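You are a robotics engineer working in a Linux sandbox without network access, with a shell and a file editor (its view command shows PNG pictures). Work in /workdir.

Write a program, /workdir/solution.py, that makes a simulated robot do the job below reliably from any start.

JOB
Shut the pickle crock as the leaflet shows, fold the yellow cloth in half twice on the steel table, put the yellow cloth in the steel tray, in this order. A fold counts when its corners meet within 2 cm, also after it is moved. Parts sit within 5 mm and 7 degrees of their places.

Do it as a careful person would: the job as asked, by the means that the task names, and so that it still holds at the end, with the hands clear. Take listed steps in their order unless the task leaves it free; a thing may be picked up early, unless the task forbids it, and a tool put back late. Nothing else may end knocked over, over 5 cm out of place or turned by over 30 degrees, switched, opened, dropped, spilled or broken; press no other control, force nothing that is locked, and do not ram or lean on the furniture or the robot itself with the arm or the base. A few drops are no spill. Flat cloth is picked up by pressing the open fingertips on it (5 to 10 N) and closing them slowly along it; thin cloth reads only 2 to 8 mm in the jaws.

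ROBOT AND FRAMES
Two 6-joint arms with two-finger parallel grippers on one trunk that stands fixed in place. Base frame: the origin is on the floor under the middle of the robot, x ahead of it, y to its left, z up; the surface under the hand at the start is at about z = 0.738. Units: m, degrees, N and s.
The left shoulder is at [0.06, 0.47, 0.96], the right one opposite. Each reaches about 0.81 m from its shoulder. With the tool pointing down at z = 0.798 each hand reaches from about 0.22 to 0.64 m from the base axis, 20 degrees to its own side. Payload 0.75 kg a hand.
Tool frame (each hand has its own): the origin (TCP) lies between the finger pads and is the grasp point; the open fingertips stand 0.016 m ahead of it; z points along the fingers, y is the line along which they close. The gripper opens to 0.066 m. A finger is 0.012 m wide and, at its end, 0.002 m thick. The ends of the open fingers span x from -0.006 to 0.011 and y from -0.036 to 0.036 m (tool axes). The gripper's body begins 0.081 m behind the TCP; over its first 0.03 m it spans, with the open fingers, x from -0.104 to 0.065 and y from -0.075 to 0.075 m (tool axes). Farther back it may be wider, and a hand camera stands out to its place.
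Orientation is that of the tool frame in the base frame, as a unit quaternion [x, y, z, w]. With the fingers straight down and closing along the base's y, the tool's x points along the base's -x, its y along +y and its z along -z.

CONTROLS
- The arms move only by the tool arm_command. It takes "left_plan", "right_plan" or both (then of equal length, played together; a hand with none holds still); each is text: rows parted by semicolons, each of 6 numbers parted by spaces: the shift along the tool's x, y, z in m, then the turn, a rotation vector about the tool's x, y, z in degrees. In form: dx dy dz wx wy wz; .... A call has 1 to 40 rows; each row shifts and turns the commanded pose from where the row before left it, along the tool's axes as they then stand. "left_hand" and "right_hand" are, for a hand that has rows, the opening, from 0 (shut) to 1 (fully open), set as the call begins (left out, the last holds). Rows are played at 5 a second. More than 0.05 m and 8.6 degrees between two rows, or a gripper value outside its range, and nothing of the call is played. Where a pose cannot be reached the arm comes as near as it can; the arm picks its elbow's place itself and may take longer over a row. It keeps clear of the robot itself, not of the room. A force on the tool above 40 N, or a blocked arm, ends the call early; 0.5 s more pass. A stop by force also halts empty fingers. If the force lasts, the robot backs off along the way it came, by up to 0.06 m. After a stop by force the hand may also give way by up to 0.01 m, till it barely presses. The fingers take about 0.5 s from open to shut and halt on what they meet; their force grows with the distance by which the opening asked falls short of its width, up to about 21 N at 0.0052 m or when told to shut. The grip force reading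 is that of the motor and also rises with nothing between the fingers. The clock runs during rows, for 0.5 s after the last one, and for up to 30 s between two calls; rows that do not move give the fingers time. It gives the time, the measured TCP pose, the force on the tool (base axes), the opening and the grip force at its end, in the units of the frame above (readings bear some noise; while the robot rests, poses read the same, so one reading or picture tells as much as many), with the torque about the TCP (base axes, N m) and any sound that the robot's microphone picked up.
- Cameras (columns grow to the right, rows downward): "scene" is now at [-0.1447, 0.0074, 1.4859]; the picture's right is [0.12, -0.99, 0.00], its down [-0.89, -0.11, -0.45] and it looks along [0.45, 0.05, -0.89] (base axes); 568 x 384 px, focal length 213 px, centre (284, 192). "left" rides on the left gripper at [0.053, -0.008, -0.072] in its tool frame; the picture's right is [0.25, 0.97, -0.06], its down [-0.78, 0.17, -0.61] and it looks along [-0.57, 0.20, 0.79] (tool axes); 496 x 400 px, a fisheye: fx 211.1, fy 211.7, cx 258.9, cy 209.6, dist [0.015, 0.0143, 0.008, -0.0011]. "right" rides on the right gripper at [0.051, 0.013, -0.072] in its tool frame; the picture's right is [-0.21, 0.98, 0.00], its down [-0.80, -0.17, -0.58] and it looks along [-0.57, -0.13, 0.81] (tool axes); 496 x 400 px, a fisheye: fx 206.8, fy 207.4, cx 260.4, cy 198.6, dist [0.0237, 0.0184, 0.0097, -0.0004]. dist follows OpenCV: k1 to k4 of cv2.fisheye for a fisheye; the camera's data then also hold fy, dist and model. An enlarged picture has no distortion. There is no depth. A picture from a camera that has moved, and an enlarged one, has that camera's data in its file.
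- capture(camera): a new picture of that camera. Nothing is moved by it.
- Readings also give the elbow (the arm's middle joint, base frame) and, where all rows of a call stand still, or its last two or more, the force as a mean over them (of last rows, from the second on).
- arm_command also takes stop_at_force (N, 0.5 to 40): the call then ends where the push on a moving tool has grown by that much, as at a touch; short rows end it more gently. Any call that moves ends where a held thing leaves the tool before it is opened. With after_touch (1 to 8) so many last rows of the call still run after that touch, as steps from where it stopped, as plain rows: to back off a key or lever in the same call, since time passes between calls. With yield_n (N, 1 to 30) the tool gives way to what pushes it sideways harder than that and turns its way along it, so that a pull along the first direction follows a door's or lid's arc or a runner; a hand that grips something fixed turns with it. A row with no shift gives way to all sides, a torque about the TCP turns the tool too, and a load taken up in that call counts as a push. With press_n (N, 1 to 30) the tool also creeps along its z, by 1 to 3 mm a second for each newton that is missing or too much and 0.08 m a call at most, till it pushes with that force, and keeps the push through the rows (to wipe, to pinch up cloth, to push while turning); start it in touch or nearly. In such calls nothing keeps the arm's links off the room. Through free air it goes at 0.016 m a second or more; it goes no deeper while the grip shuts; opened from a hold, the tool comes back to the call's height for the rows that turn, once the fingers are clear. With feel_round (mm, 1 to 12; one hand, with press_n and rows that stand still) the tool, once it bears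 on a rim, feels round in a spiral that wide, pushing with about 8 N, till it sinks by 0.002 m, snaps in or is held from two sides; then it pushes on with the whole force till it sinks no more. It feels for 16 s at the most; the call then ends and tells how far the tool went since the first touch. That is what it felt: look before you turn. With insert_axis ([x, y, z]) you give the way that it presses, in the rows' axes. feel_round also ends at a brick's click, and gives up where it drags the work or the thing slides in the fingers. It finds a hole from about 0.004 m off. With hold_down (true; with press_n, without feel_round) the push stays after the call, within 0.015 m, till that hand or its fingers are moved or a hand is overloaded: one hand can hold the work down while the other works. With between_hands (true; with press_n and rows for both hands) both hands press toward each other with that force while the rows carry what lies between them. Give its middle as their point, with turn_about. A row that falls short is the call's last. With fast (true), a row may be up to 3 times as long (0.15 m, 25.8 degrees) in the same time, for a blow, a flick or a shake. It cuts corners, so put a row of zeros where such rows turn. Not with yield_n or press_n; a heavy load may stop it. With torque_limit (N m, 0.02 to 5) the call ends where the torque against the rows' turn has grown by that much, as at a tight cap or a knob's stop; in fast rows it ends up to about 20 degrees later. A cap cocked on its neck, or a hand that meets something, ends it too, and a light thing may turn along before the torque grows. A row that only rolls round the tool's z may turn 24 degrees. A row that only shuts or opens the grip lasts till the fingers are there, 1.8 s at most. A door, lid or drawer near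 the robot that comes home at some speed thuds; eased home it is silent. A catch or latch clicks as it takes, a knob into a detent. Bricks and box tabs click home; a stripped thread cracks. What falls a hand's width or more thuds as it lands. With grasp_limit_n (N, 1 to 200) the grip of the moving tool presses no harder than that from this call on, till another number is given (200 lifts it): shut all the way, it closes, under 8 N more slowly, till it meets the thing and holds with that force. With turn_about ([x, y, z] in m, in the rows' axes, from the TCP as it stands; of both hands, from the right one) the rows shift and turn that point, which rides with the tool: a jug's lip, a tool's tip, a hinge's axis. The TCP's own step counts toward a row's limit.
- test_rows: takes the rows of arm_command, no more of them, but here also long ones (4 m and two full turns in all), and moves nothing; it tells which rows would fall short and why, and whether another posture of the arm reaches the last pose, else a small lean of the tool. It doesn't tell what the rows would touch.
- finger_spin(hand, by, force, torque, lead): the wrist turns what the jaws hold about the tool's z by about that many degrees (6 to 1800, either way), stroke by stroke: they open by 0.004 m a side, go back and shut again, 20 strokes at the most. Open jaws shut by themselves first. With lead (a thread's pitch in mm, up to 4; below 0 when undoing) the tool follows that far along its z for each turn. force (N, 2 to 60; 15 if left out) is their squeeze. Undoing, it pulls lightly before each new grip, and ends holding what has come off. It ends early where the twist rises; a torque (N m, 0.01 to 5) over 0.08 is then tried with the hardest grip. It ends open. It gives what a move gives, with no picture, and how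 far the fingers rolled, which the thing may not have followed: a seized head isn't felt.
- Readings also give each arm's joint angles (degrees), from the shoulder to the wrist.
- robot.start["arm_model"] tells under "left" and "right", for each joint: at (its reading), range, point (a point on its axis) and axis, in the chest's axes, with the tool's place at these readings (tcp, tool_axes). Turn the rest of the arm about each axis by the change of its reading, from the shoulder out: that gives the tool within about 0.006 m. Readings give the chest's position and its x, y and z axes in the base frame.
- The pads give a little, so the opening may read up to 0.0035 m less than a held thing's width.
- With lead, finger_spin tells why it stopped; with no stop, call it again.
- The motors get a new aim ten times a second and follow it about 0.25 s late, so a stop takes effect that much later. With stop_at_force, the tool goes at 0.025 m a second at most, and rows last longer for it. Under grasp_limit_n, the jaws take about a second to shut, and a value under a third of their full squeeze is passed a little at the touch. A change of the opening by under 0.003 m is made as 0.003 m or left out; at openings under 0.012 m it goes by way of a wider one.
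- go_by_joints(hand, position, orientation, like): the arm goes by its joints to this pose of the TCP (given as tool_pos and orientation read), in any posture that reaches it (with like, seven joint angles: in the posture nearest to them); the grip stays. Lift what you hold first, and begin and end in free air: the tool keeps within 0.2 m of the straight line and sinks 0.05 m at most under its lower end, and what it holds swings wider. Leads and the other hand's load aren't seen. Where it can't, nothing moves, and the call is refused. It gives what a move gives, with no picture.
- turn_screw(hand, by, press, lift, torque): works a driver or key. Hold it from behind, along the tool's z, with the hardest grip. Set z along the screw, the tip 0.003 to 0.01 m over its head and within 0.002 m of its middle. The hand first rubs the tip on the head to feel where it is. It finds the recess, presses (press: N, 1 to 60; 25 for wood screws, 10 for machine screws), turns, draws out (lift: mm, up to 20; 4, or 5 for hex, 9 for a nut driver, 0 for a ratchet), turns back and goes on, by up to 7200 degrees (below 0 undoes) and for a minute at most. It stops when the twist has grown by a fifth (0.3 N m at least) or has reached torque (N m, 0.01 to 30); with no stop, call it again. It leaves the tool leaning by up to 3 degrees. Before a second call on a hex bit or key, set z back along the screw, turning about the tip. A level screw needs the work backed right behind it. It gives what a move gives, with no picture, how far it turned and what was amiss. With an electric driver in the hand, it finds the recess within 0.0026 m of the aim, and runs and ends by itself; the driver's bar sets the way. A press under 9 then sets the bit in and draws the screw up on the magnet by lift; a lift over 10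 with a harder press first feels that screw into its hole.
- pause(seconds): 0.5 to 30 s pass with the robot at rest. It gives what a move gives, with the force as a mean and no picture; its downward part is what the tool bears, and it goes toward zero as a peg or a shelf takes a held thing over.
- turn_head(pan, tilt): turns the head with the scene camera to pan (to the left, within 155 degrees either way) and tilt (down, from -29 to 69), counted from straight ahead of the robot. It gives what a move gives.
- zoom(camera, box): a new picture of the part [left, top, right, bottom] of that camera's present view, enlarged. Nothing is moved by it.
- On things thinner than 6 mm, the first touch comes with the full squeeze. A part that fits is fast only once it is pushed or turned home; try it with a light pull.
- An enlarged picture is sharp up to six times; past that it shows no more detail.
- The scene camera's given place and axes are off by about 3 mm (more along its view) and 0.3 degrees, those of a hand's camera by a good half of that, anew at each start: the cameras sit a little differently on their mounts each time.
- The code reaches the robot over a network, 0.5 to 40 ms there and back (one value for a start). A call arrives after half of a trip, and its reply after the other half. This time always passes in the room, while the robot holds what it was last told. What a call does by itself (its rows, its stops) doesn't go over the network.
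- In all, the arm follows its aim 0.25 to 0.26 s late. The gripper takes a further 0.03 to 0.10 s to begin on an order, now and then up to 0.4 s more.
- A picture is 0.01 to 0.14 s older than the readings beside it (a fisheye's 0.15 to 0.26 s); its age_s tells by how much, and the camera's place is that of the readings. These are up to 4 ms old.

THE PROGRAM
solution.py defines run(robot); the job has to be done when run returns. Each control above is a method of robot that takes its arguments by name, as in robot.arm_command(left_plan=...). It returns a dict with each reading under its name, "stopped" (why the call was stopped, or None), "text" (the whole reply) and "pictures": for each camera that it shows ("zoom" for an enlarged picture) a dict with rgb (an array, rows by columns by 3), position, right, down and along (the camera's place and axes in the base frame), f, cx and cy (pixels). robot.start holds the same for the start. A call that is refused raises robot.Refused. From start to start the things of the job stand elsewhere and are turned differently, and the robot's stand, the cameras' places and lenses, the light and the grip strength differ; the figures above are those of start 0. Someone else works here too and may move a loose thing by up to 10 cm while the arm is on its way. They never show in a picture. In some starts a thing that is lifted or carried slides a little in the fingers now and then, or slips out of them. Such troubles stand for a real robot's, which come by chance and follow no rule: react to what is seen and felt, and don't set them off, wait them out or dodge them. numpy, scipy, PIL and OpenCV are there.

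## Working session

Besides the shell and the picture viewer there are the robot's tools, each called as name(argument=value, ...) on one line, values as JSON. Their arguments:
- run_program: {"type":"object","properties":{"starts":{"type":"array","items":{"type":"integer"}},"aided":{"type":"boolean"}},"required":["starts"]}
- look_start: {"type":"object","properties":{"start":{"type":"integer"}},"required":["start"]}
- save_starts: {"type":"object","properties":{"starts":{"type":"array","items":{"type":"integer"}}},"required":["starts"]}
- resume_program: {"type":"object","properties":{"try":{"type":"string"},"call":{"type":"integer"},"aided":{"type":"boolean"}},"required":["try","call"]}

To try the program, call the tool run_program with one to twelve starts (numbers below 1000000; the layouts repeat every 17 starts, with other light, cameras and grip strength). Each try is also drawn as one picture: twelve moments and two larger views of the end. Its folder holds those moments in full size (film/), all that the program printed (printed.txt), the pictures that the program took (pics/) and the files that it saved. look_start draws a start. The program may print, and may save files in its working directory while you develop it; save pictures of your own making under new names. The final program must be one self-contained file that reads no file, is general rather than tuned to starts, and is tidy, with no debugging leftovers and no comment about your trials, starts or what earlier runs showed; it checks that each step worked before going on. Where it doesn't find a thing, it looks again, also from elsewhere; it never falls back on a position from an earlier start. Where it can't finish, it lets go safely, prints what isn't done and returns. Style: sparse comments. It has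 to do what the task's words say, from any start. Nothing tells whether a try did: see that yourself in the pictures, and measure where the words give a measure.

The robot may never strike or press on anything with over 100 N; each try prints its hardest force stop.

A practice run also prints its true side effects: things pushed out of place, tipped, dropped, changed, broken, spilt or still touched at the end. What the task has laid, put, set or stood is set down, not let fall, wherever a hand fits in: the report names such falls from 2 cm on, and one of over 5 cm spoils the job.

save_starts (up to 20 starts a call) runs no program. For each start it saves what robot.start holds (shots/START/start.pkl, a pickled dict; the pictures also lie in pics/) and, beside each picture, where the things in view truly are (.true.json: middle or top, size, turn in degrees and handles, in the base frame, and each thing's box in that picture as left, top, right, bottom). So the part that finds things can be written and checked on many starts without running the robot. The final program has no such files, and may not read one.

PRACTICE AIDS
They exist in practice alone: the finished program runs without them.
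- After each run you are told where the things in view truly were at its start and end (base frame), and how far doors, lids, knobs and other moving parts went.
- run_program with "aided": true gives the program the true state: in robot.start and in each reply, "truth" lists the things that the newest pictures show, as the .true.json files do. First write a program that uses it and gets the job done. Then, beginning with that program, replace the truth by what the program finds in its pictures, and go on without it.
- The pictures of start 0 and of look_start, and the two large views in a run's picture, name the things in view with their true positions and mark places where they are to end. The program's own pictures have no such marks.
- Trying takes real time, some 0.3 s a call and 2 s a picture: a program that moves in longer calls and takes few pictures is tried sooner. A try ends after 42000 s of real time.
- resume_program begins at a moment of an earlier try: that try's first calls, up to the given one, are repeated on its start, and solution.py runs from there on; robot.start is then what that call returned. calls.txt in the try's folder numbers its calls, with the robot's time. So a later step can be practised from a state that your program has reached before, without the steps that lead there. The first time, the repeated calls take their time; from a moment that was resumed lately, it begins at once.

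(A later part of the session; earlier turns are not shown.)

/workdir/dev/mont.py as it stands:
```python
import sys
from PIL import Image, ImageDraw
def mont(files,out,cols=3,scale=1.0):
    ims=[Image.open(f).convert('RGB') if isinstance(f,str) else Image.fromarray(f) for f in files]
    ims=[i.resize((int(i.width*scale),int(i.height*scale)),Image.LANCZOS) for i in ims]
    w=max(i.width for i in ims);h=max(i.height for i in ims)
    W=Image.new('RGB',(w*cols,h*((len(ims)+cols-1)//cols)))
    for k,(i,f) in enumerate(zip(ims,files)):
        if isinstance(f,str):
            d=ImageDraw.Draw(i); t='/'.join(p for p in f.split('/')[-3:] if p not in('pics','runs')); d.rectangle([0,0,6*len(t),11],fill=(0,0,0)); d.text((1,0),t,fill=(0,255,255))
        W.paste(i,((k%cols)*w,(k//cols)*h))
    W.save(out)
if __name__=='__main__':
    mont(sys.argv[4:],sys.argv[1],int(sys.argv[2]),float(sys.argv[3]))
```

```bash
cd /workdir; cat > dev/survey.py <<'EOF'
import json,pickle,numpy as np,glob,sys
def things(s):
    T={}
    for c in ['scene','left','right']:
        for x in json.load(open(f'/workdir/shots/{s}/pics/000_{c}.true.json'))['things']:
            L=T.setdefault(x['name'],[])
            if not any(y.get('centre',y.get('top'))==x.get('centre',x.get('top')) for y in L): L.append(x)
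    return T
if __name__=='__main__':
  S=sorted([int(p.split('/')[-1]) for p in glob.glob('shots/*')],key=lambda s:(s%17,s))
  for s in S:
    T=things(s)
    f=lambda n:' '.join('(%d,%d%s)'%(1000*x.get('centre',x.get('top'))[0],1000*x.get('centre',x.get('top'))[1],' T%d'%x['tilt'] if x.get('tilt') else '') for x in T.get(n,[]))
    print(s,'D',f('wooden disc'),'R',f('stone ring'),'L',f('crock lid'),'C',f('pickle crock'),'cl',f('yellow cloth'),T['yellow cloth'][0]['lies_open'],'tr',f('cloth tray'),int(T['cloth tray'][0]['yaw']))
EOF
python3 dev/survey.py
```

```text
0 D (398,345) R (528,217) (599,233 T15) L (320,242) C (525,335) cl (428,-40) 1.0 tr (464,-397) -103
17 D (398,345) R (528,217) (599,233 T15) L (320,242) C (525,335) cl (428,-40) 1.0 tr (464,-397) -103
34 D (398,345) R (528,217) (599,233 T15) L (320,242) C (525,335) cl (428,-40) 1.0 tr (464,-397) -103
51 D (398,345) R (528,217) (599,233 T15) L (320,242) C (525,335) cl (428,-40) 1.0 tr (464,-397) -103
68 D (398,345) R (528,217) (599,233 T15) L (320,242) C (525,335) cl (428,-40) 1.0 tr (464,-397) -103
1 D (422,330) R (445,195) (554,188) L (342,228) C (549,316) cl (468,-52) 0.84 tr (442,-417) -91
18 D (422,330) R (445,195) (554,188) L (342,228) C (549,316) cl (468,-52) 0.84 tr (442,-417) -91
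35 D (422,330) R (445,195) (554,188) L (342,228) C (549,316) cl (468,-52) 0.84 tr (442,-417) -91
52 D (422,330) R (445,195) (554,188) L (342,228) C (549,316) cl (468,-52) 0.84 tr (442,-417) -91
69 D (422,330) R (445,195) (554,188) L (342,228) C (549,316) cl (468,-52) 0.84 tr (442,-417) -91
2 D (351,365) R (422,167) (685,168) L (323,223) C (533,304) cl (417,-63) 0.87 tr (421,-400) -85
19 D (351,365) R (422,167) (685,167) L (323,223) C (533,303) cl (417,-63) 0.87 tr (421,-400) -85
36 D (351,365) R (422,167) (685,168) L (323,223) C (533,304) cl (417,-63) 0.87 tr (421,-400) -85
53 D (351,365) R (422,167) (685,168) L (323,223) C (533,304) cl (417,-63) 0.87 tr (421,-400) -85
70 D (351,365) R (422,167) (685,168) L (323,223) C (533,304) cl (417,-63) 0.87 tr (421,-400) -85
3 D (399,475) R (506,306) (570,290) L (355,323) C (553,429) cl (515,42) 1.0 tr (548,-275) -81
20 D (399,475) R (506,306) (570,290) L (355,323) C (553,429) cl (515,42) 1.0 tr (548,-275) -81
37 D (399,475) R (506,306) (570,290) L (355,323) C (553,429) cl (515,42) 1.0 tr (548,-275) -81
54 D (399,475) R (506,306) (570,291) L (355,323) C (553,430) cl (515,42) 1.0 tr (548,-274) -81
71 D (399,475) R (506,306) (570,290) L (355,323) C (553,429) cl (515,42) 1.0 tr (548,-275) -81
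4 D (449,383) R (465,249) (652,248 T17) L (379,274) C (576,382) cl (555,-11) 1.0 tr (581,-352) -100
21 D (449,383) R (465,249) (652,248 T17) L (379,274) C (576,382) cl (555,-11) 1.0 tr (581,-352) -100
38 D (449,383) R (465,249) (652,248 T17) L (379,274) C (576,382) cl (555,-11) 1.0 tr (581,-352) -100
55 D (449,383) R (465,249) (652,248 T17) L (379,274) C  cl (555,-11) 1.0 tr (581,-352) -100
72 D (449,383) R (465,249) (652,248 T17) L (379,274) C (576,382) cl (555,-11) 1.0 tr (581,-352) -100
5 D (353,369) R (469,216) (568,213) L (326,231) C (526,334) cl (465,-62) 1.0 tr (458,-400) -92
22 D (353,369) R (469,216) (568,213) L (326,231) C (526,334) cl (465,-62) 1.0 tr (458,-400) -92
39 D (353,369) R (469,216) (568,213) L (326,231) C (526,334) cl (465,-62) 1.0 tr (459,-400) -92
56 D (353,369) R (469,216) (568,213) L (326,231) C (526,334) cl (465,-62) 1.0 tr (459,-400) -92
73 D (353,369) R (469,216) (568,213) L (326,231) C (526,334) cl (465,-62) 1.0 tr (459,-400) -92
6 D (354,387 T13) R (524,215) (597,224) L (369,231) C (566,339) cl (543,-55) 1.0 tr (577,-367) -89
23 D (354,387 T13) R (524,215) (597,224) L (369,231) C  cl (543,-55) 1.0 tr (577,-367) -89
40 D (354,387 T13) R (524,215) (597,224) L (369,231) C (566,339) cl (543,-55) 1.0 tr (577,-367) -89
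57 D (354,387 T13) R (524,215) (597,225) L (369,231) C (566,339) cl (543,-55) 1.0 tr (577,-367) -89
74 D (354,387 T13) R (524,215) (597,224) L (369,231) C (566,339) cl (543,-55) 1.0 tr (577,-367) -89
7 D (340,374) R (484,213) (572,192) L (357,229) C (555,336) cl (496,-47) 1.0 tr (502,-391) -77
24 D (340,374) R (484,213) (571,192) L (357,229) C (555,336) cl (496,-47) 1.0 tr (502,-390) -77
41 D (340,374) R (484,213) (572,192) L (357,229) C (555,336) cl (496,-47) 1.0 tr (502,-391) -77
58 D (340,374) R (484,213) (571,192) L (357,229) C (555,336) cl (496,-47) 1.0 tr (502,-390) -77
75 D (340,374) R (484,213) (572,192) L (357,229) C (555,336) cl (496,-47) 1.0 tr (502,-391) -77
8 D (459,389) R (471,257) (642,259) L (379,287) C (586,376) cl (495,-11) 1.0 tr (502,-330) -88
25 D (459,389) R (471,257) (642,259) L (379,287) C (586,376) cl (495,-11) 1.0 tr (502,-330) -88
42 D (459,389) R (471,257) (642,259) L (379,287) C (586,376) cl (495,-11) 1.0 tr (502,-330) -88
59 D (459,389) R (471,258) (642,259) L (379,287) C (586,376) cl (495,-10) 1.0 tr (502,-330) -88
76 D (459,389) R (471,257) (642,259) L (379,287) C (586,376) cl (495,-11) 1.0 tr (502,-330) -88
9 D (426,297) R (441,129) (627,124 T10) L (338,170) C (552,239) cl (425,-126) 1.0 tr (423,-456) -94
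26 D (426,297) R (441,129) (627,124 T10) L (338,170) C (552,239) cl (425,-126) 1.0 tr (423,-456) -94
43 D (426,297) R (441,129) (627,124 T10) L (338,170) C (552,239) cl (425,-126) 1.0 tr (423,-456) -94
60 D (426,297) R (441,129) (627,125 T10) L (338,170) C (552,239) cl (425,-126) 1.0 tr (423,-456) -94
10 D (352,491) R (457,341) (591,335 T18) L (313,350) C (508,462) cl (447,67) 1.0 tr (457,-294) -89
27 D (352,491) R (457,341) (591,335 T18) L (313,350) C (508,462) cl (447,67) 1.0 tr (457,-294) -89
44 D (352,491) R (457,341) (591,335 T18) L (313,350) C (508,462) cl (447,67) 1.0 tr (457,-294) -89
61 D (351,491) R (457,341) (591,335 T18) L (313,350) C (508,462) cl (447,67) 1.0 tr (457,-294) -89
11 D (419,402) R (464,201) (698,210) L (370,258) C  cl (448,-43) 1.0 tr (466,-378) -105
28 D (419,402) R (464,201) (698,210) L (370,258) C (583,332) cl (448,-43) 1.0 tr (466,-378) -105
45 D (419,402) R (464,201) (698,210) L (370,258) C  cl (448,-43) 1.0 tr (466,-378) -105
62 D (419,402) R (464,201) (698,210) L (370,258) C (583,332) cl (448,-43) 1.0 tr (466,-378) -105
12 D (475,447) R (501,300) (732,301) L (385,355) C (600,421) cl (446,55) 1.0 tr (449,-284) -106
29 D (475,447) R (501,300) (732,301) L (385,355) C  cl (446,55) 1.0 tr (449,-284) -106
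46 D (475,447) R (501,300) (732,301) L (385,355) C (600,421) cl (446,55) 1.0 tr (449,-284) -106
63 D (475,447) R (501,300) (732,301) L (385,355) C (600,421) cl (446,55) 1.0 tr (449,-284) -106
13 D (327,364) R (470,175) (600,150) L (292,224) C (495,321) cl (404,-69) 1.0 tr (453,-405) -96
30 D (327,364) R (470,175) (600,150) L (292,224) C (495,322) cl (404,-69) 1.0 tr (453,-405) -96
47 D (327,364) R (470,175) (600,150) L (292,224) C (495,321) cl (404,-69) 1.0 tr (453,-405) -96
64 D (327,364) R (470,175) (600,150) L (292,224) C (495,321) cl (404,-69) 1.0 tr (453,-405) -96
14 D (376,424) R (636,227) (467,240) L (315,282) C (527,359) cl (383,-10) 1.0 tr (372,-345) -84
31 D (376,424) R (636,227) (467,240) L (315,282) C (527,359) cl (383,-10) 1.0 tr (372,-345) -84
48 D (376,424) R (636,227) (467,240) L (315,282) C (527,359) cl (383,-10) 1.0 tr (372,-345) -84
65 D (376,424) R (636,227) (467,240) L (315,282) C (527,359) cl (383,-10) 1.0 tr (372,-345) -84
15 D (378,405) R (437,264) (518,269) L (302,300) C (506,396) cl (397,6) 1.0 tr (423,-313) -85
32 D (378,405) R (437,264) (518,269) L (302,300) C (506,396) cl (397,6) 1.0 tr (423,-313) -85
49 D (378,405) R (437,264) (518,269) L (302,300) C (506,396) cl (397,6) 1.0 tr (423,-313) -85
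66 D (378,405) R (437,264) (518,269) L (302,300) C (505,396) cl (397,6) 1.0 tr (424,-313) -85
16 D (464,429) R (560,260) (733,344) L (418,288) C (627,373) cl (513,-10) 1.0 tr (503,-324) -89
33 D (464,429) R (560,260) (733,344) L (418,288) C (627,372) cl (513,-10) 1.0 tr (503,-324) -89
50 D (464,429) R (560,260) (733,344) L (418,288) C (627,373) cl (513,-10) 1.0 tr (503,-324) -89
67 D (464,429) R (560,260) (733,344) L (418,288) C (627,373) cl (513,-10) 1.0 tr (503,-324) -89
```

```bash
cd /workdir
cat > dev/rec.py <<'EOF'

class _Rec:
    def __init__(s, robot):
        s._r = robot; s.start = robot.start; s.Refused = robot.Refused; s.n = 0
        s.f = open('log.pkl', 'wb'); s._dump('start', {}, robot.start); s.truth = robot.start.get('truth')
    def _dump(s, name, kw, r):
        import pickle
        q = dict(r); q['pictures'] = {c: {k: v for k, v in p.items() if k != 'rgb'} for c, p in r.get('pictures', {}).items()}
        pickle.dump((s.n, name, kw, q), s.f); s.f.flush()
    def __getattr__(s, name):
        def call(**kw):
            r = getattr(s._r, name)(**kw)
            s.n += 1; s._dump(name, kw, r)
            if r.get('truth'): s.truth = r['truth']
            return r
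        return call
EOF
cat > dev/t1.py <<'EOF'
import numpy as np, pickle, time
from scipy.spatial.transform import Rotation as R
def plan(p0,R0,p1,R1,n):
    rv=(R0.inv()*R1).as_rotvec(degrees=True)/n
    out=[];Rc=R0
    for i in range(n):
        d=Rc.inv().apply((p1-p0)/n)
        out.append(' '.join(f'{v:.6f}' for v in [*d,*rv]))
        Rc=Rc*R.from_rotvec(rv,degrees=True)
    return ';'.join(out+['0 0 0 0 0 0']*3)
D=R.from_quat([0,1,0,0])
def run(robot):
    robot=_Rec(robot)
    s=robot.start
    cmd={h:[np.array(s[h+'_tool_pos']),R.from_quat(s[h+'_orientation'])] for h in('left','right')}
    def go(extra={},**T):
        n=1
        for h,(p,Q) in T.items():
            n=max(n,int(np.ceil(np.linalg.norm(p-cmd[h][0])/.04)),int(np.ceil((cmd[h][1].inv()*Q).magnitude()/.13)))
        kw={h+'_plan':plan(*cmd[h],np.array(p),Q,n) for h,(p,Q) in T.items()}
        t=time.time()
        r=robot.arm_command(**kw,**extra)
        for h,(p,Q) in T.items():
            cmd[h]=[np.array(p),Q]
            print(robot.n,h[0],np.round(p,3),'err',np.round(1000*(r[h+'_tool_pos']-np.array(p)),1),np.round((R.from_quat(r[h+'_orientation'])*Q.inv()).as_rotvec(degrees=True),1),r[h+'_wrist_force'],r['stopped'],r['clock'],round(time.time()-t,1))
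        return r
    go(left=([.33,.62,1.08],D),right=([.33,-.62,1.08],D))
    for i in range(3): go(left=([.33,.62,1.08],D))
    for i in range(8): go(left=([.33+.002*(i+1),.62,1.08],D))
    for i in range(8): go(left=([.346-.002*(i+1),.62,1.08],D))
    robot.turn_head(pan=0,tilt=52)
    t=time.time();robot.capture(camera='scene');print('pic',time.time()-t)
    t=time.time();robot.zoom(camera='scene',box=[144,97,424,287]);print('pic',time.time()-t)
    for b in ([154,130,294,225],[154,170,294,265],[274,130,414,225],[274,170,414,265]): robot.zoom(camera='scene',box=b)
    Y=lambda a,t=0:R.from_euler('ZY',[a,-t],degrees=True)*D
    P=[([.42,.33,1.0],Y(0)),([.42,.33,.9],Y(0)),([.40,.345,.83],Y(0)),([.42,.3,.9],Y(0)),([.525,.335,.92],Y(0)),([.53,.21,.92],Y(-30)),([.53,.19,.83],Y(-30)),([.55,.1,.85],Y(-30)),([.68,.15,.85],Y(-30,35)),([.3,.15,.85],Y(0)),([.3,.15,.85],Y(-60)),([.35,.15,.85],Y(60)),([.4,0,.85],Y(0))]
    for p,Q in P:
        go(left=(p,Q)); robot.capture(camera='left')
        if p[2]<.84 or p[0]==.525:
            r=robot.zoom(camera='left',box=[140,90,340,250]); print(r['text'],{k:v for k,v in r['pictures']['zoom'].items() if k!='rgb'})
            robot.zoom(camera='scene',box=[154,130,294,225])
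    go(left=([.4,.1,.95],Y(0)))
    for o in (1,.73,.25,0):
        r=go(left=([.4,.1,.95],Y(0)),extra=dict(left_hand=o)); print(r['left_gripper_width'],r['left_grip_force'])
        robot.capture(camera='left');robot.zoom(camera='left',box=[140,90,340,250])
        robot.zoom(camera='scene',box=[216,125,296,179])
EOF
cat dev/t1.py dev/rec.py > solution.py
```

```text
(no output)
```

run_program(starts=[0], aided=true)

```text
start 0: the program ran to its end; ended at 68 s after 76 calls; force stops 0; side effects: none; picture: runs/007_start0/film.png
truly, at the start (base frame, m): wooden disc middle [0.398, 0.345, 0.767], turned -89.0 degrees; stone ring middle [0.528, 0.217, 0.755], turned -78.0 degrees; stone ring middle [0.599, 0.233, 0.752], turned -84.0 degrees; crock lid middle [0.32, 0.242, 0.767], turned -89.0 degrees; yellow cloth middle [0.428, -0.04, 0.739], its own corners [[0.29, 0.163, 0.739], [0.27, -0.233, 0.743], [0.568, -0.244, 0.739], [0.584, 0.153, 0.739]], 100% lying open; steel table top [0.585, -0.041, 0.738], turned -89.0 degrees; cloth tray top [0.464, -0.397, 0.742], turned -103.0 degrees; crock work board middle [0.423, 0.291, 0.742], turned -89.0 degrees; pickle crock middle [0.525, 0.335, 0.796], turned -89.0 degrees
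truly, at the end (base frame, m): wooden disc middle [0.398, 0.345, 0.767], turned -89.0 degrees; stone ring middle [0.528, 0.217, 0.755], turned -78.0 degrees; stone ring middle [0.599, 0.233, 0.752], turned -84.0 degrees; crock lid middle [0.32, 0.242, 0.767], turned -89.0 degrees; yellow cloth middle [0.428, -0.04, 0.739], its own corners [[0.29, 0.163, 0.739], [0.27, -0.233, 0.743], [0.568, -0.244, 0.739], [0.584, 0.153, 0.739]], 100% lying open; steel table top [0.585, -0.041, 0.738], turned -89.0 degrees; cloth tray top [0.464, -0.397, 0.742], turned -103.0 degrees; crock work board middle [0.423, 0.291, 0.742], turned -89.0 degrees; pickle crock middle [0.525, 0.335, 0.796], turned -89.0 degrees; steel tray middle [0.464, -0.397, 0.749], turned -103.0 degrees; pickle crock leaflet middle [0.78, -0.05, 0.871], turned -95.0 degrees
] err [-2.7  1.3 -0.8] [-0.3  0.2  0. ] [-3.8, 2.0, -0.9] None 32.9 1.6
30 l [0.42 0.33 0.9 ] err [ 0.9 -0.9  4.6] [-0.6 -0.6  0. ] [1.5, -0.1, 1.8] None 34.6 1.0
32 l [0.4   0.345 0.83 ] err [ 1.3 -4.7  4.6] [-0.7 -0.6  0.1] [-0.3, 0.3, 1.5] None 36.1 0.9
2.03 times; it has an f, cx and cy of its own {'position': array([0.3484, 0.3322, 0.906 ]), 'right': array([-0.2545,  0.9659,  0.0469]), 'down': array([0.7728, 0.1739, 0.6104]), 'along': array([ 0.5815,  0.1916, -0.7907]), 'f': 429.1, 'cx': 302.2, 'cy': 353.4, 'age_s': 0.232}
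36 l [0.42 0.3  0.9 ] err [-3.8  1.4 -7.2] [ 0.1  1.1 -0.1] [-0.3, -0.5, -2.9] None 37.9 1.0
38 l [0.525 0.335 0.92 ] err [-1.7  0.3  0.4] [-0.5  0.3  0.3] [-5.7, 0.7, -0.8] None 39.6 1.1
2.03 times; it has an f, cx and cy of its own {'position': array([0.4718, 0.3262, 0.9929]), 'right': array([-0.2572,  0.9648,  0.0538]), 'down': array([0.782 , 0.1751, 0.5982]), 'along': array([ 0.5678,  0.1959, -0.7995]), 'f': 429.1, 'cx': 302.2, 'cy': 353.4, 'age_s': 0.239}
42 l [0.53 0.21 0.92] err [-1.1  0.4  0.8] [-0.   0.4  0.5] [-6.9, 3.6, -0.9] None 41.8 1.3
44 l [0.53 0.19 0.83] err [3.  0.  5.3] [-0.3 -0.1 -0.1] [0.4, 0.4, 0.8] None 43.5 1.0
2.03 times; it has an f, cx and cy of its own {'position': array([0.4833, 0.209 , 0.9073]), 'right': array([0.2668, 0.9621, 0.0561]), 'down': array([ 0.7566, -0.2452,  0.6061]), 'along': array([ 0.5969, -0.1192, -0.7934]), 'f': 429.1, 'cx': 302.2, 'cy': 353.4, 'age_s': 0.244}
48 l [0.55 0.1  0.85] err [-3.4 19.  -3.1] [-0.1 -0.1 -0.4] [-0.2, 1.3, 1.7] None 44.8 0.8
50 l [0.68 0.15 0.85] err [ -6.1  21.7 -17.8] [0.2 1.4 0.4] [7.9, -4.1, -1.5] None 47.0 1.3
52 l [0.3  0.15 0.85] err [-2.8 20.6 -7.7] [ 0.6 -0.2 -0.3] [2.6, -3.1, -1.5] None 50.1 2.0
54 l [0.3  0.15 0.85] err [-3.4 21.1 -7.5] [ 0.5 -0.   0.9] [1.4, -1.6, -1.3] None 53.0 1.7
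56 l [0.35 0.15 0.85] err [-7.2 20.5 -2.7] [ 0.  -0.3 -0.4] [-1.5, 2.5, 0.7] None 57.6 2.8
58 l [0.4  0.   0.85] err [-2.1 23.6 -3.9] [0.5 0.  0.8] [-5.4, 6.9, -0.1] None 60.5 1.8
60 l [0.4  0.1  0.95] err [ -4.6  18.8 -12.8] [0.7 0.5 0.2] [4.5, -5.6, 0.4] None 62.4 1.2
61 l [0.4  0.1  0.95] err [ -4.6  18.8 -12.8] [0.7 0.5 0.2] [4.3, -6.0, 0.5] None 63.8 0.8
0.0659 0.1
65 l [0.4  0.1  0.95] err [ -4.7  18.9 -12.8] [0.7 0.5 0.2] [3.1, -4.6, 0.4] None 65.3 0.8
0.0481 0.1
69 l [0.4  0.1  0.95] err [ -4.7  18.9 -12.8] [0.7 0.5 0.2] [3.0, -4.1, -1.3] None 66.9 0.8
0.017 0.1
73 l [0.4  0.1  0.95] err [ -4.7  19.  -12.8] [0.7 0.5 0.2] [3.4, -1.8, -1.7] None 68.4 0.8
0.0 16.3
```

```bash
cd /workdir; cat runs/004_start0/printed.txt | head -48; ls runs/004_start0 runs/004_start0/pics/*.png
```

```text
cat: runs/004_start0/printed.txt: No such file or directory
ls: cannot access 'runs/004_start0': No such file or directory
ls: cannot access 'runs/004_start0/pics/*.png': No such file or directory
```

```bash
cd /workdir; head -24 runs/007_start0/printed.txt; cat > dev/lg.py <<'EOF'
import pickle,glob,json,numpy as np
from PIL import Image
def rundir(r):
    r=str(r)
    if '_' in r: a,b=r.split('_'); return f'/workdir/runs/{int(a):03d}_start{b}'
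    return sorted(glob.glob(f'/workdir/runs/{int(r):03d}_*'))[0]
def load(r):
    L={};f=open(rundir(r)+'/log.pkl','rb')
    while 1:
        try: n,name,kw,q=pickle.load(f)
        except EOFError: return L
        L[n]=(name,kw,q)
def pic(r,n,cam='*'):
    f=sorted(glob.glob(rundir(r)+f'/pics/{n:03d}_{cam}.png'))[-1]
    d={k:(np.array(v) if isinstance(v,list) else v) for k,v in json.load(open(f[:-3]+'json')).items()}
    d['rgb']=np.array(Image.open(f).convert('RGB'));return d
EOF
cd dev; python3 -c "
from lg import *
L=load(7)
print(L[48][1]);print(L[48][2]['text']);print(L[48][2].keys())
"; cd ..;  python3 dev/mont.py v/a.png 4 0.9 runs/007_start0/pics/0{28,30,33,37,39,43,45,49,51,53,55,57}_left.png 2>&1 | tail -1; ls runs/007_start0/pics/*.png | xargs -n1 basename | tr '\n' ' '
```

```text
1 l [0.33 0.62 1.08] err [-3.  -2.4 -4.6] [-1.   0.1  0.5] [-3.4, -2.2, -2.3] None 3.9 2.2
1 r [ 0.33 -0.62  1.08] err [-2.1  1.7 -7.9] [1.7 0.5 0. ] [-2.4, 2.2, -1.3] None 3.9 2.2
2 l [0.33 0.62 1.08] err [-3.  -2.4 -4.6] [-1.   0.1  0.5] [-3.4, -2.2, -1.9] None 5.2 0.7
3 l [0.33 0.62 1.08] err [-3.  -2.4 -4.6] [-1.   0.1  0.5] [-2.9, -2.2, -2.6] None 6.6 0.8
4 l [0.33 0.62 1.08] err [-3.  -2.4 -4.6] [-1.   0.1  0.5] [-2.5, -2.0, -1.6] None 7.9 0.7
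5 l [0.332 0.62  1.08 ] err [-3.2 -1.4 -4.1] [-1.   0.2  0.5] [-2.7, -1.0, -3.3] None 9.2 0.7
6 l [0.334 0.62  1.08 ] err [-4.1 -0.6 -4.8] [-1.1  0.2  0.3] [-3.6, -1.2, -2.2] None 10.5 0.9
7 l [0.336 0.62  1.08 ] err [-4.  -0.3 -5.2] [-1.1  0.3  0.3] [-3.3, -1.6, -2.6] None 11.8 0.8
8 l [0.338 0.62  1.08 ] err [-3.7 -0.1 -4.5] [-1.   0.2  0.2] [-3.5, -0.2, -3.1] None 13.1 0.7
9 l [0.34 0.62 1.08] err [-3.3  0.3 -4.1] [-1.   0.1  0.2] [-2.3, -0.3, -0.9] None 14.5 0.7
10 l [0.342 0.62  1.08 ] err [-3.7  0.3 -4.6] [-1.   0.2  0.2] [-3.2, -0.8, -2.2] None 15.8 0.7
11 l [0.344 0.62  1.08 ] err [-3.3  0.3 -5. ] [-1.   0.2  0.2] [-2.9, -1.7, -2.2] None 17.1 0.8
12 l [0.346 0.62  1.08 ] err [-3.8  0.5 -4.5] [-1.   0.2  0.2] [-3.6, -0.6, -2.2] None 18.4 0.8
13 l [0.344 0.62  1.08 ] err [-1.8  0.5 -4.5] [-1.   0.2  0.2] [-0.6, 0.4, -1.4] None 19.7 0.8
14 l [0.342 0.62  1.08 ] err [ 0.2  0.5 -4.5] [-1.   0.2  0.2] [1.6, -0.1, 0.9] None 21.0 0.8
15 l [0.34 0.62 1.08] err [ 1.7  0.4 -5.4] [-1.1  0.3  0.2] [3.8, 1.8, 2.6] None 22.4 0.9
16 l [0.338 0.62  1.08 ] err [ 2.1 -0.4 -5.8] [-1.1  0.5  0.2] [4.2, 1.3, 2.2] None 23.7 0.7
17 l [0.336 0.62  1.08 ] err [ 1.5  0.2 -5.5] [-1.1  0.3  0.3] [2.9, 1.7, 2.1] None 25.0 0.8
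18 l [0.334 0.62  1.08 ] err [ 1.8 -0.3 -4.8] [-1.1  0.3  0.3] [4.0, 1.3, 1.4] None 26.3 0.8
19 l [0.332 0.62  1.08 ] err [ 1.4 -0.3 -5.3] [-1.1  0.3  0.3] [3.0, 1.4, 1.1] None 27.6 0.9
20 l [0.33 0.62 1.08] err [ 2.3 -0.7 -5. ] [-1.1  0.3  0.3] [3.1, 1.0, 1.3] None 28.9 0.8
pic 0.3308570384979248
pic 0.2777111530303955
28 l [0.42 0.33 1.  ] err [-2.7  1.3 -0.8] [-0.3  0.2  0. ] [-3.8, 2.0, -0.9] None 32.9 1.6
{'left_plan': '-0.020774 -0.022647 -0.006667 0.000000 0.000000 0.000000;-0.020774 -0.022647 -0.006667 0.000000 0.000000 0.000000;-0.020774 -0.022647 -0.006667 0.000000 0.000000 0.000000;0 0 0 0 0 0;0 0 0 0 0 0;0 0 0 0 0 0'}
clock: 44.8
left_tool_pos: [0.5466, 0.119, 0.8469]
left_orientation: [0.262, 0.965, -0.001, 0.001]
left_wrist_force: [-0.2, 1.3, 1.7]
left_ft_torque: [-0.05, -0.05, -0.07]
left_gripper_width: 0.0659
left_grip_force: 0.0
left_joint angles: [35.8, 69.9, 0.0, 12.5, 0.1, 97.5, 5.4]
left_elbow: [0.3049, 0.293, 1.0069]
left hand out of reach, approached as far as the arm can: row 3 (row 3: joint 2 at its end (1 is at the shoulder); short by 0.022 m and 0.0 degrees)
right_tool_pos: [0.328, -0.6183, 1.0721]
right_orientation: [0.0, 1.0, 0.015, -0.004]
right_wrist_force: [-2.7, 1.4, -1.5]
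right_ft_torque: [0.01, 0.06, -0.04]
right_gripper_width: 0.0659
right_grip_force: 0.0
right_joint angles: [-29.8, -9.3, 0.0, 98.1, 1.3, 92.4, -29.8]
right_elbow: [0.0689, -0.4748, 1.266]
left joints allow a turn about the tool's z of: [180.0, -170.0]
chest position: [-0.0, -0.0001, 0.9599]
chest axes: [[1.0, 0.0, 0.0], [0.0, 1.0, 0.0], [0.0, 0.0, 1.0]]
head pan, tilt: [0.0, 52.0]
dict_keys(['stopped', 'text', 'clock', 'left_tool_pos', 'left_orientation', 'left_wrist_force', 'left_ft_torque', 'left_gripper_width', 'left_grip_force', 'left_joint angles', 'left_elbow', 'left hand out of reach, approached as far as the arm can', 'right_tool_pos', 'right_orientation', 'right_wrist_force', 'right_ft_torque', 'right_gripper_width', 'right_grip_force', 'right_joint angles', 'right_elbow', "left joints allow a turn about the tool's z of", 'chest position', 'chest axes', 'head pan, tilt', 'truth', 'pictures'])
FileNotFoundError: [Errno 2] No such file or directory: 'runs/007_start0/pics/028_left.png'
000_left.png 000_right.png 000_scene.png 027_scene.png 028_zoom.png 029_zoom.png 030_zoom.png 031_zoom.png 032_zoom.png 034_left.png 036_left.png 039_left.png 040_zoom.png 041_zoom.png 043_left.png 045_left.png 046_zoom.png 047_zoom.png 050_left.png 052_left.png 053_zoom.png 054_zoom.png 056_left.png 059_left.png 061_left.png 064_left.png 066_left.png 069_left.png 072_left.png 073_zoom.png 074_zoom.png 076_left.png 077_zoom.png 078_zoom.png 081_left.png 082_zoom.png 083_zoom.png 085_left.png 086_zoom.png 087_zoom.png 
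```

```bash
cd /workdir; python3 dev/mont.py v/a.png 4 0.9 runs/007_start0/pics/0{34_left,36_left,39_left,40_zoom,45_left,46_zoom,52_left,59_left,61_left,64_left,77_zoom,86_zoom}.png;  python3 dev/mont.py v/b.png 3 1 runs/007_start0/pics/0{28,41,47,74,78,87}_zoom.png
```

```text
(no output)
```

View /workdir/v/a.png

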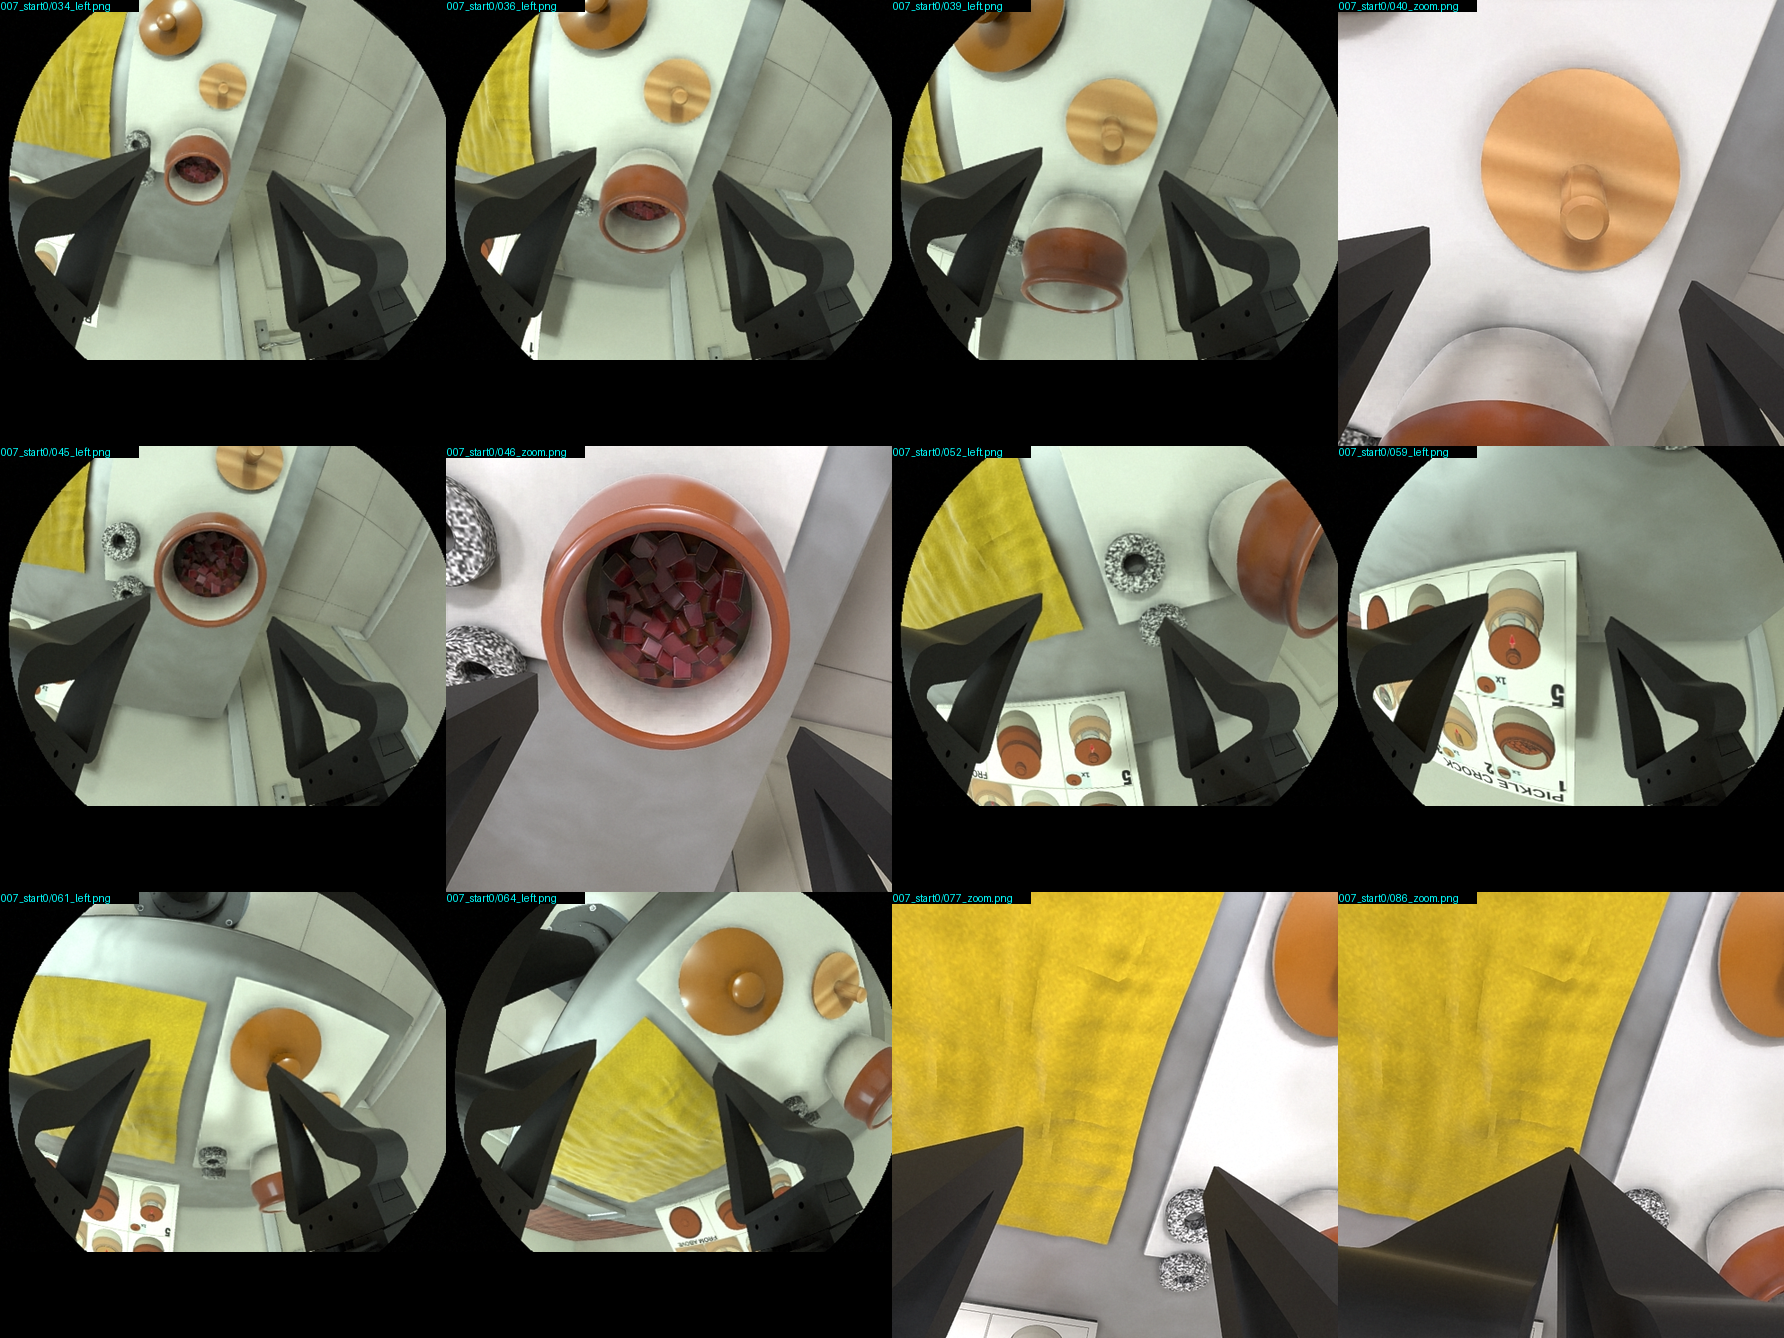

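View /workdir/v/b.png

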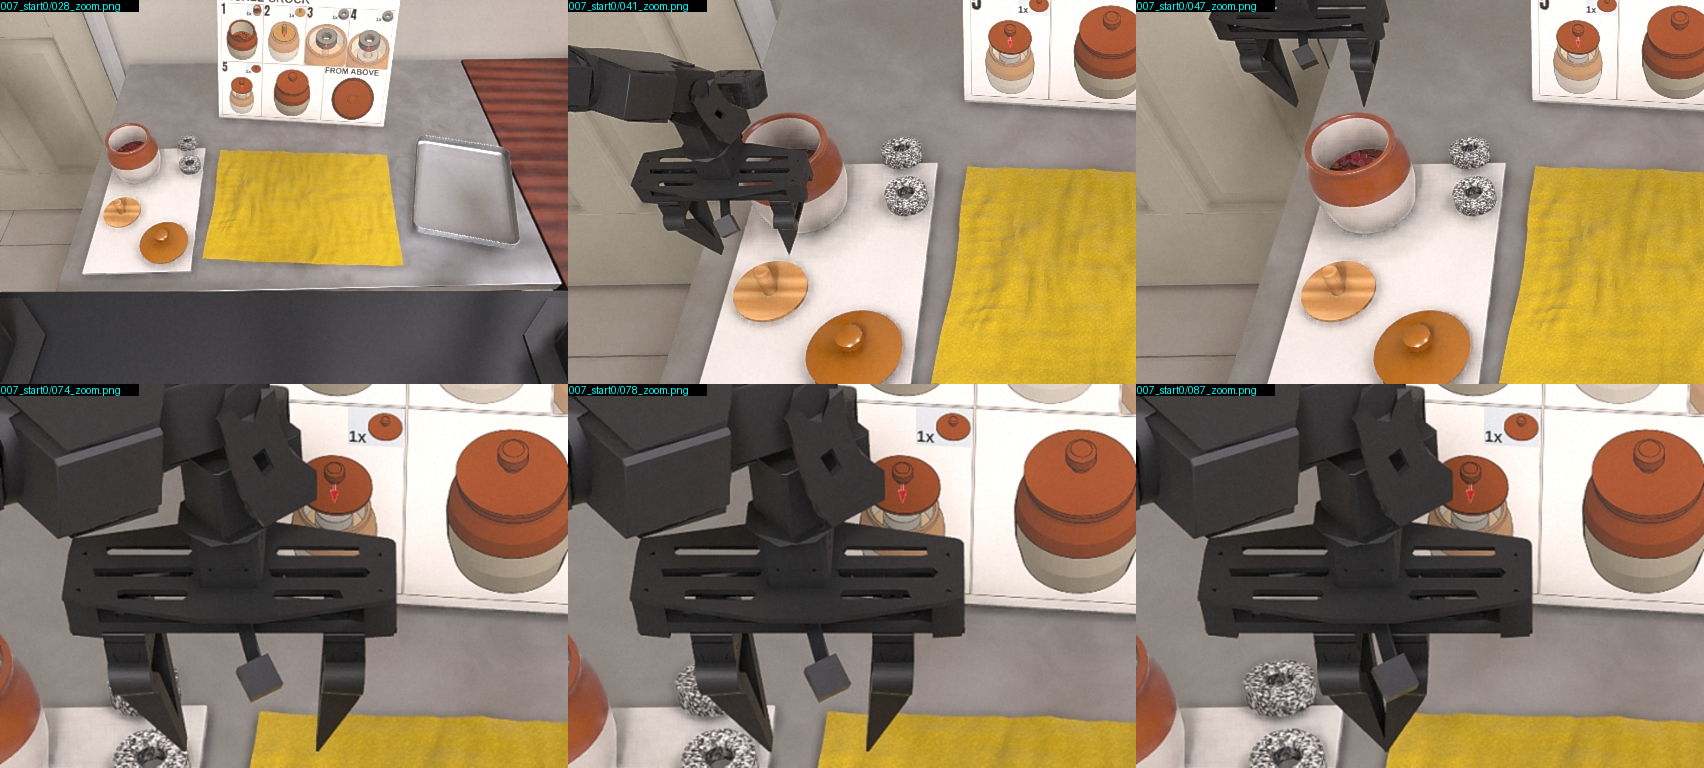

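```bash
cd /workdir/dev; cat > lg.py <<'EOF'
import pickle,glob,json,numpy as np
from PIL import Image
def rundir(r):
    r=str(r)
    if '_' in r: a,b=r.split('_'); return sorted(glob.glob(f'/workdir/runs/{int(a):03d}_*{b}'),key=len)[0]
    return sorted(glob.glob(f'/workdir/runs/{int(r):03d}_*'))[0]
def load(r):
    L={};f=open(rundir(r)+'/log.pkl','rb')
    files=sorted(glob.glob(rundir(r)+'/pics/*.png'),key=lambda p:int(p.split('/')[-1].split('_')[0]))
    files=[p for p in files if not p.split('/')[-1].startswith('000')]
    while 1:
        try: n,name,kw,q=pickle.load(f)
        except EOFError: return L
        if n>0 and name!='note':
            for c,p in q['pictures'].items():
                p['file']=files.pop(0) if files else None
        L[n]=(name,kw,q)
def pic(L,n):
    p=dict(next(iter(L[n][2]['pictures'].values())))
    p['rgb']=np.array(Image.open(p['file']).convert('RGB'));return p
EOF
cat > base.py <<'EOF'
import numpy as np, cv2
from scipy.spatial.transform import Rotation as Rot
from scipy.optimize import least_squares
from scipy import ndimage as ndi
class View:
    def __init__(s,p):
        s.rgb=p.get('rgb'); s.pos=np.array(p['position'],float)
        s.R=Rot.from_matrix(np.array([p['right'],p['down'],p['along']]).T).as_matrix()
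        s.f=np.array([p['f'],p.get('fy',p['f'])]); s.c=np.array([p['cx'],p['cy']])-0.5
        s.k=p.get('dist')
    def px(s,P):
        q=(np.asarray(P)-s.pos)@s.R
        return s.pxc(q)
    def pxc(s,q):
        if s.k is None: return q[...,:2]/np.maximum(q[...,2:],1e-4)*s.f+s.c
        r=np.linalg.norm(q[...,:2],axis=-1,keepdims=True); t=np.arctan2(r,q[...,2:])
        td=t*(1+s.k[0]*t**2+s.k[1]*t**4+s.k[2]*t**6+s.k[3]*t**8)
        return q[...,:2]/np.maximum(r,1e-9)*td*s.f+s.c
    def ray(s,u):
        m=(np.asarray(u,float)-s.c)/s.f
        if s.k is None: d=np.concatenate([m,np.ones_like(m[...,:1])],-1)
        else:
            td=np.linalg.norm(m,axis=-1,keepdims=True); T=np.linspace(0,1.6,800)
            t=np.interp(td,T*(1+s.k[0]*T**2+s.k[1]*T**4+s.k[2]*T**6+s.k[3]*T**8),T)
            d=np.concatenate([m/np.maximum(td,1e-9)*np.sin(t),np.cos(t)],-1)
        d=d@s.R.T
        return d/np.linalg.norm(d,axis=-1,keepdims=True)
    def at(s,u,z):
        d=s.ray(u); return s.pos+d*(z-s.pos[2])/d[...,2:]
    def top(s,x0,x1,y0,y1,z,res):
        X,Y=np.meshgrid(np.arange(x1,x0,-res),np.arange(y1,y0,-res),indexing='ij')
        u=s.px(np.stack([X,Y,X*0+z],-1)).astype(np.float32)
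        return cv2.remap(s.rgb,u[...,0],u[...,1],cv2.INTER_LINEAR)
def samp(img,u): return ndi.map_coordinates(img,[u[...,1],u[...,0]],order=1,mode='nearest')
EOF
cat > a1.py <<'EOF'
from lg import *; from base import *; from mont import mont
L=load(7)
am=L[0][2]['arm_model']['left']; P=np.array(am['point']); print(np.linalg.norm(np.diff(P,axis=0),axis=1),np.linalg.norm(P[5]-P[3]),np.linalg.norm(P[5]-am['tcp']))
for n,(name,kw,q) in L.items():
    if q['pictures'] and n: print(n,name,kw.get('camera'),end='; ')
S=View(pic(L,23))
ims=[S.top(.2,.95,-.55,.5,.746,.0015)]
for n in [29,31,39,43,53]:
    ims.append(View(pic(L,n)).top(.2,.95,-.55,.5,.746,.0015)//2+ims[0]//2)
mont(ims,'../v/a.png',3,.85)
EOF
python3 a1.py
```

```text
[0.048      0.         0.30588202 0.1999945  0.0999887  0.10472798] 0.2999831661943716 0.1997502941174305
22 capture scene; 23 zoom scene; 24 zoom scene; 25 zoom scene; 26 zoom scene; 27 zoom scene; 29 capture left; 31 capture left; 33 capture left; 34 zoom left; 35 zoom scene; 37 capture left; 39 capture left; 40 zoom left; 41 zoom scene; 43 capture left; 45 capture left; 46 zoom left; 47 zoom scene; 49 capture left; 51 capture left; 53 capture left; 55 capture left; 57 capture left; 59 capture left; 62 capture left; 63 zoom left; 64 zoom scene; 66 capture left; 67 zoom left; 68 zoom scene; 70 capture left; 71 zoom left; 72 zoom scene; 74 capture left; 75 zoom left; 76 zoom scene; 
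```

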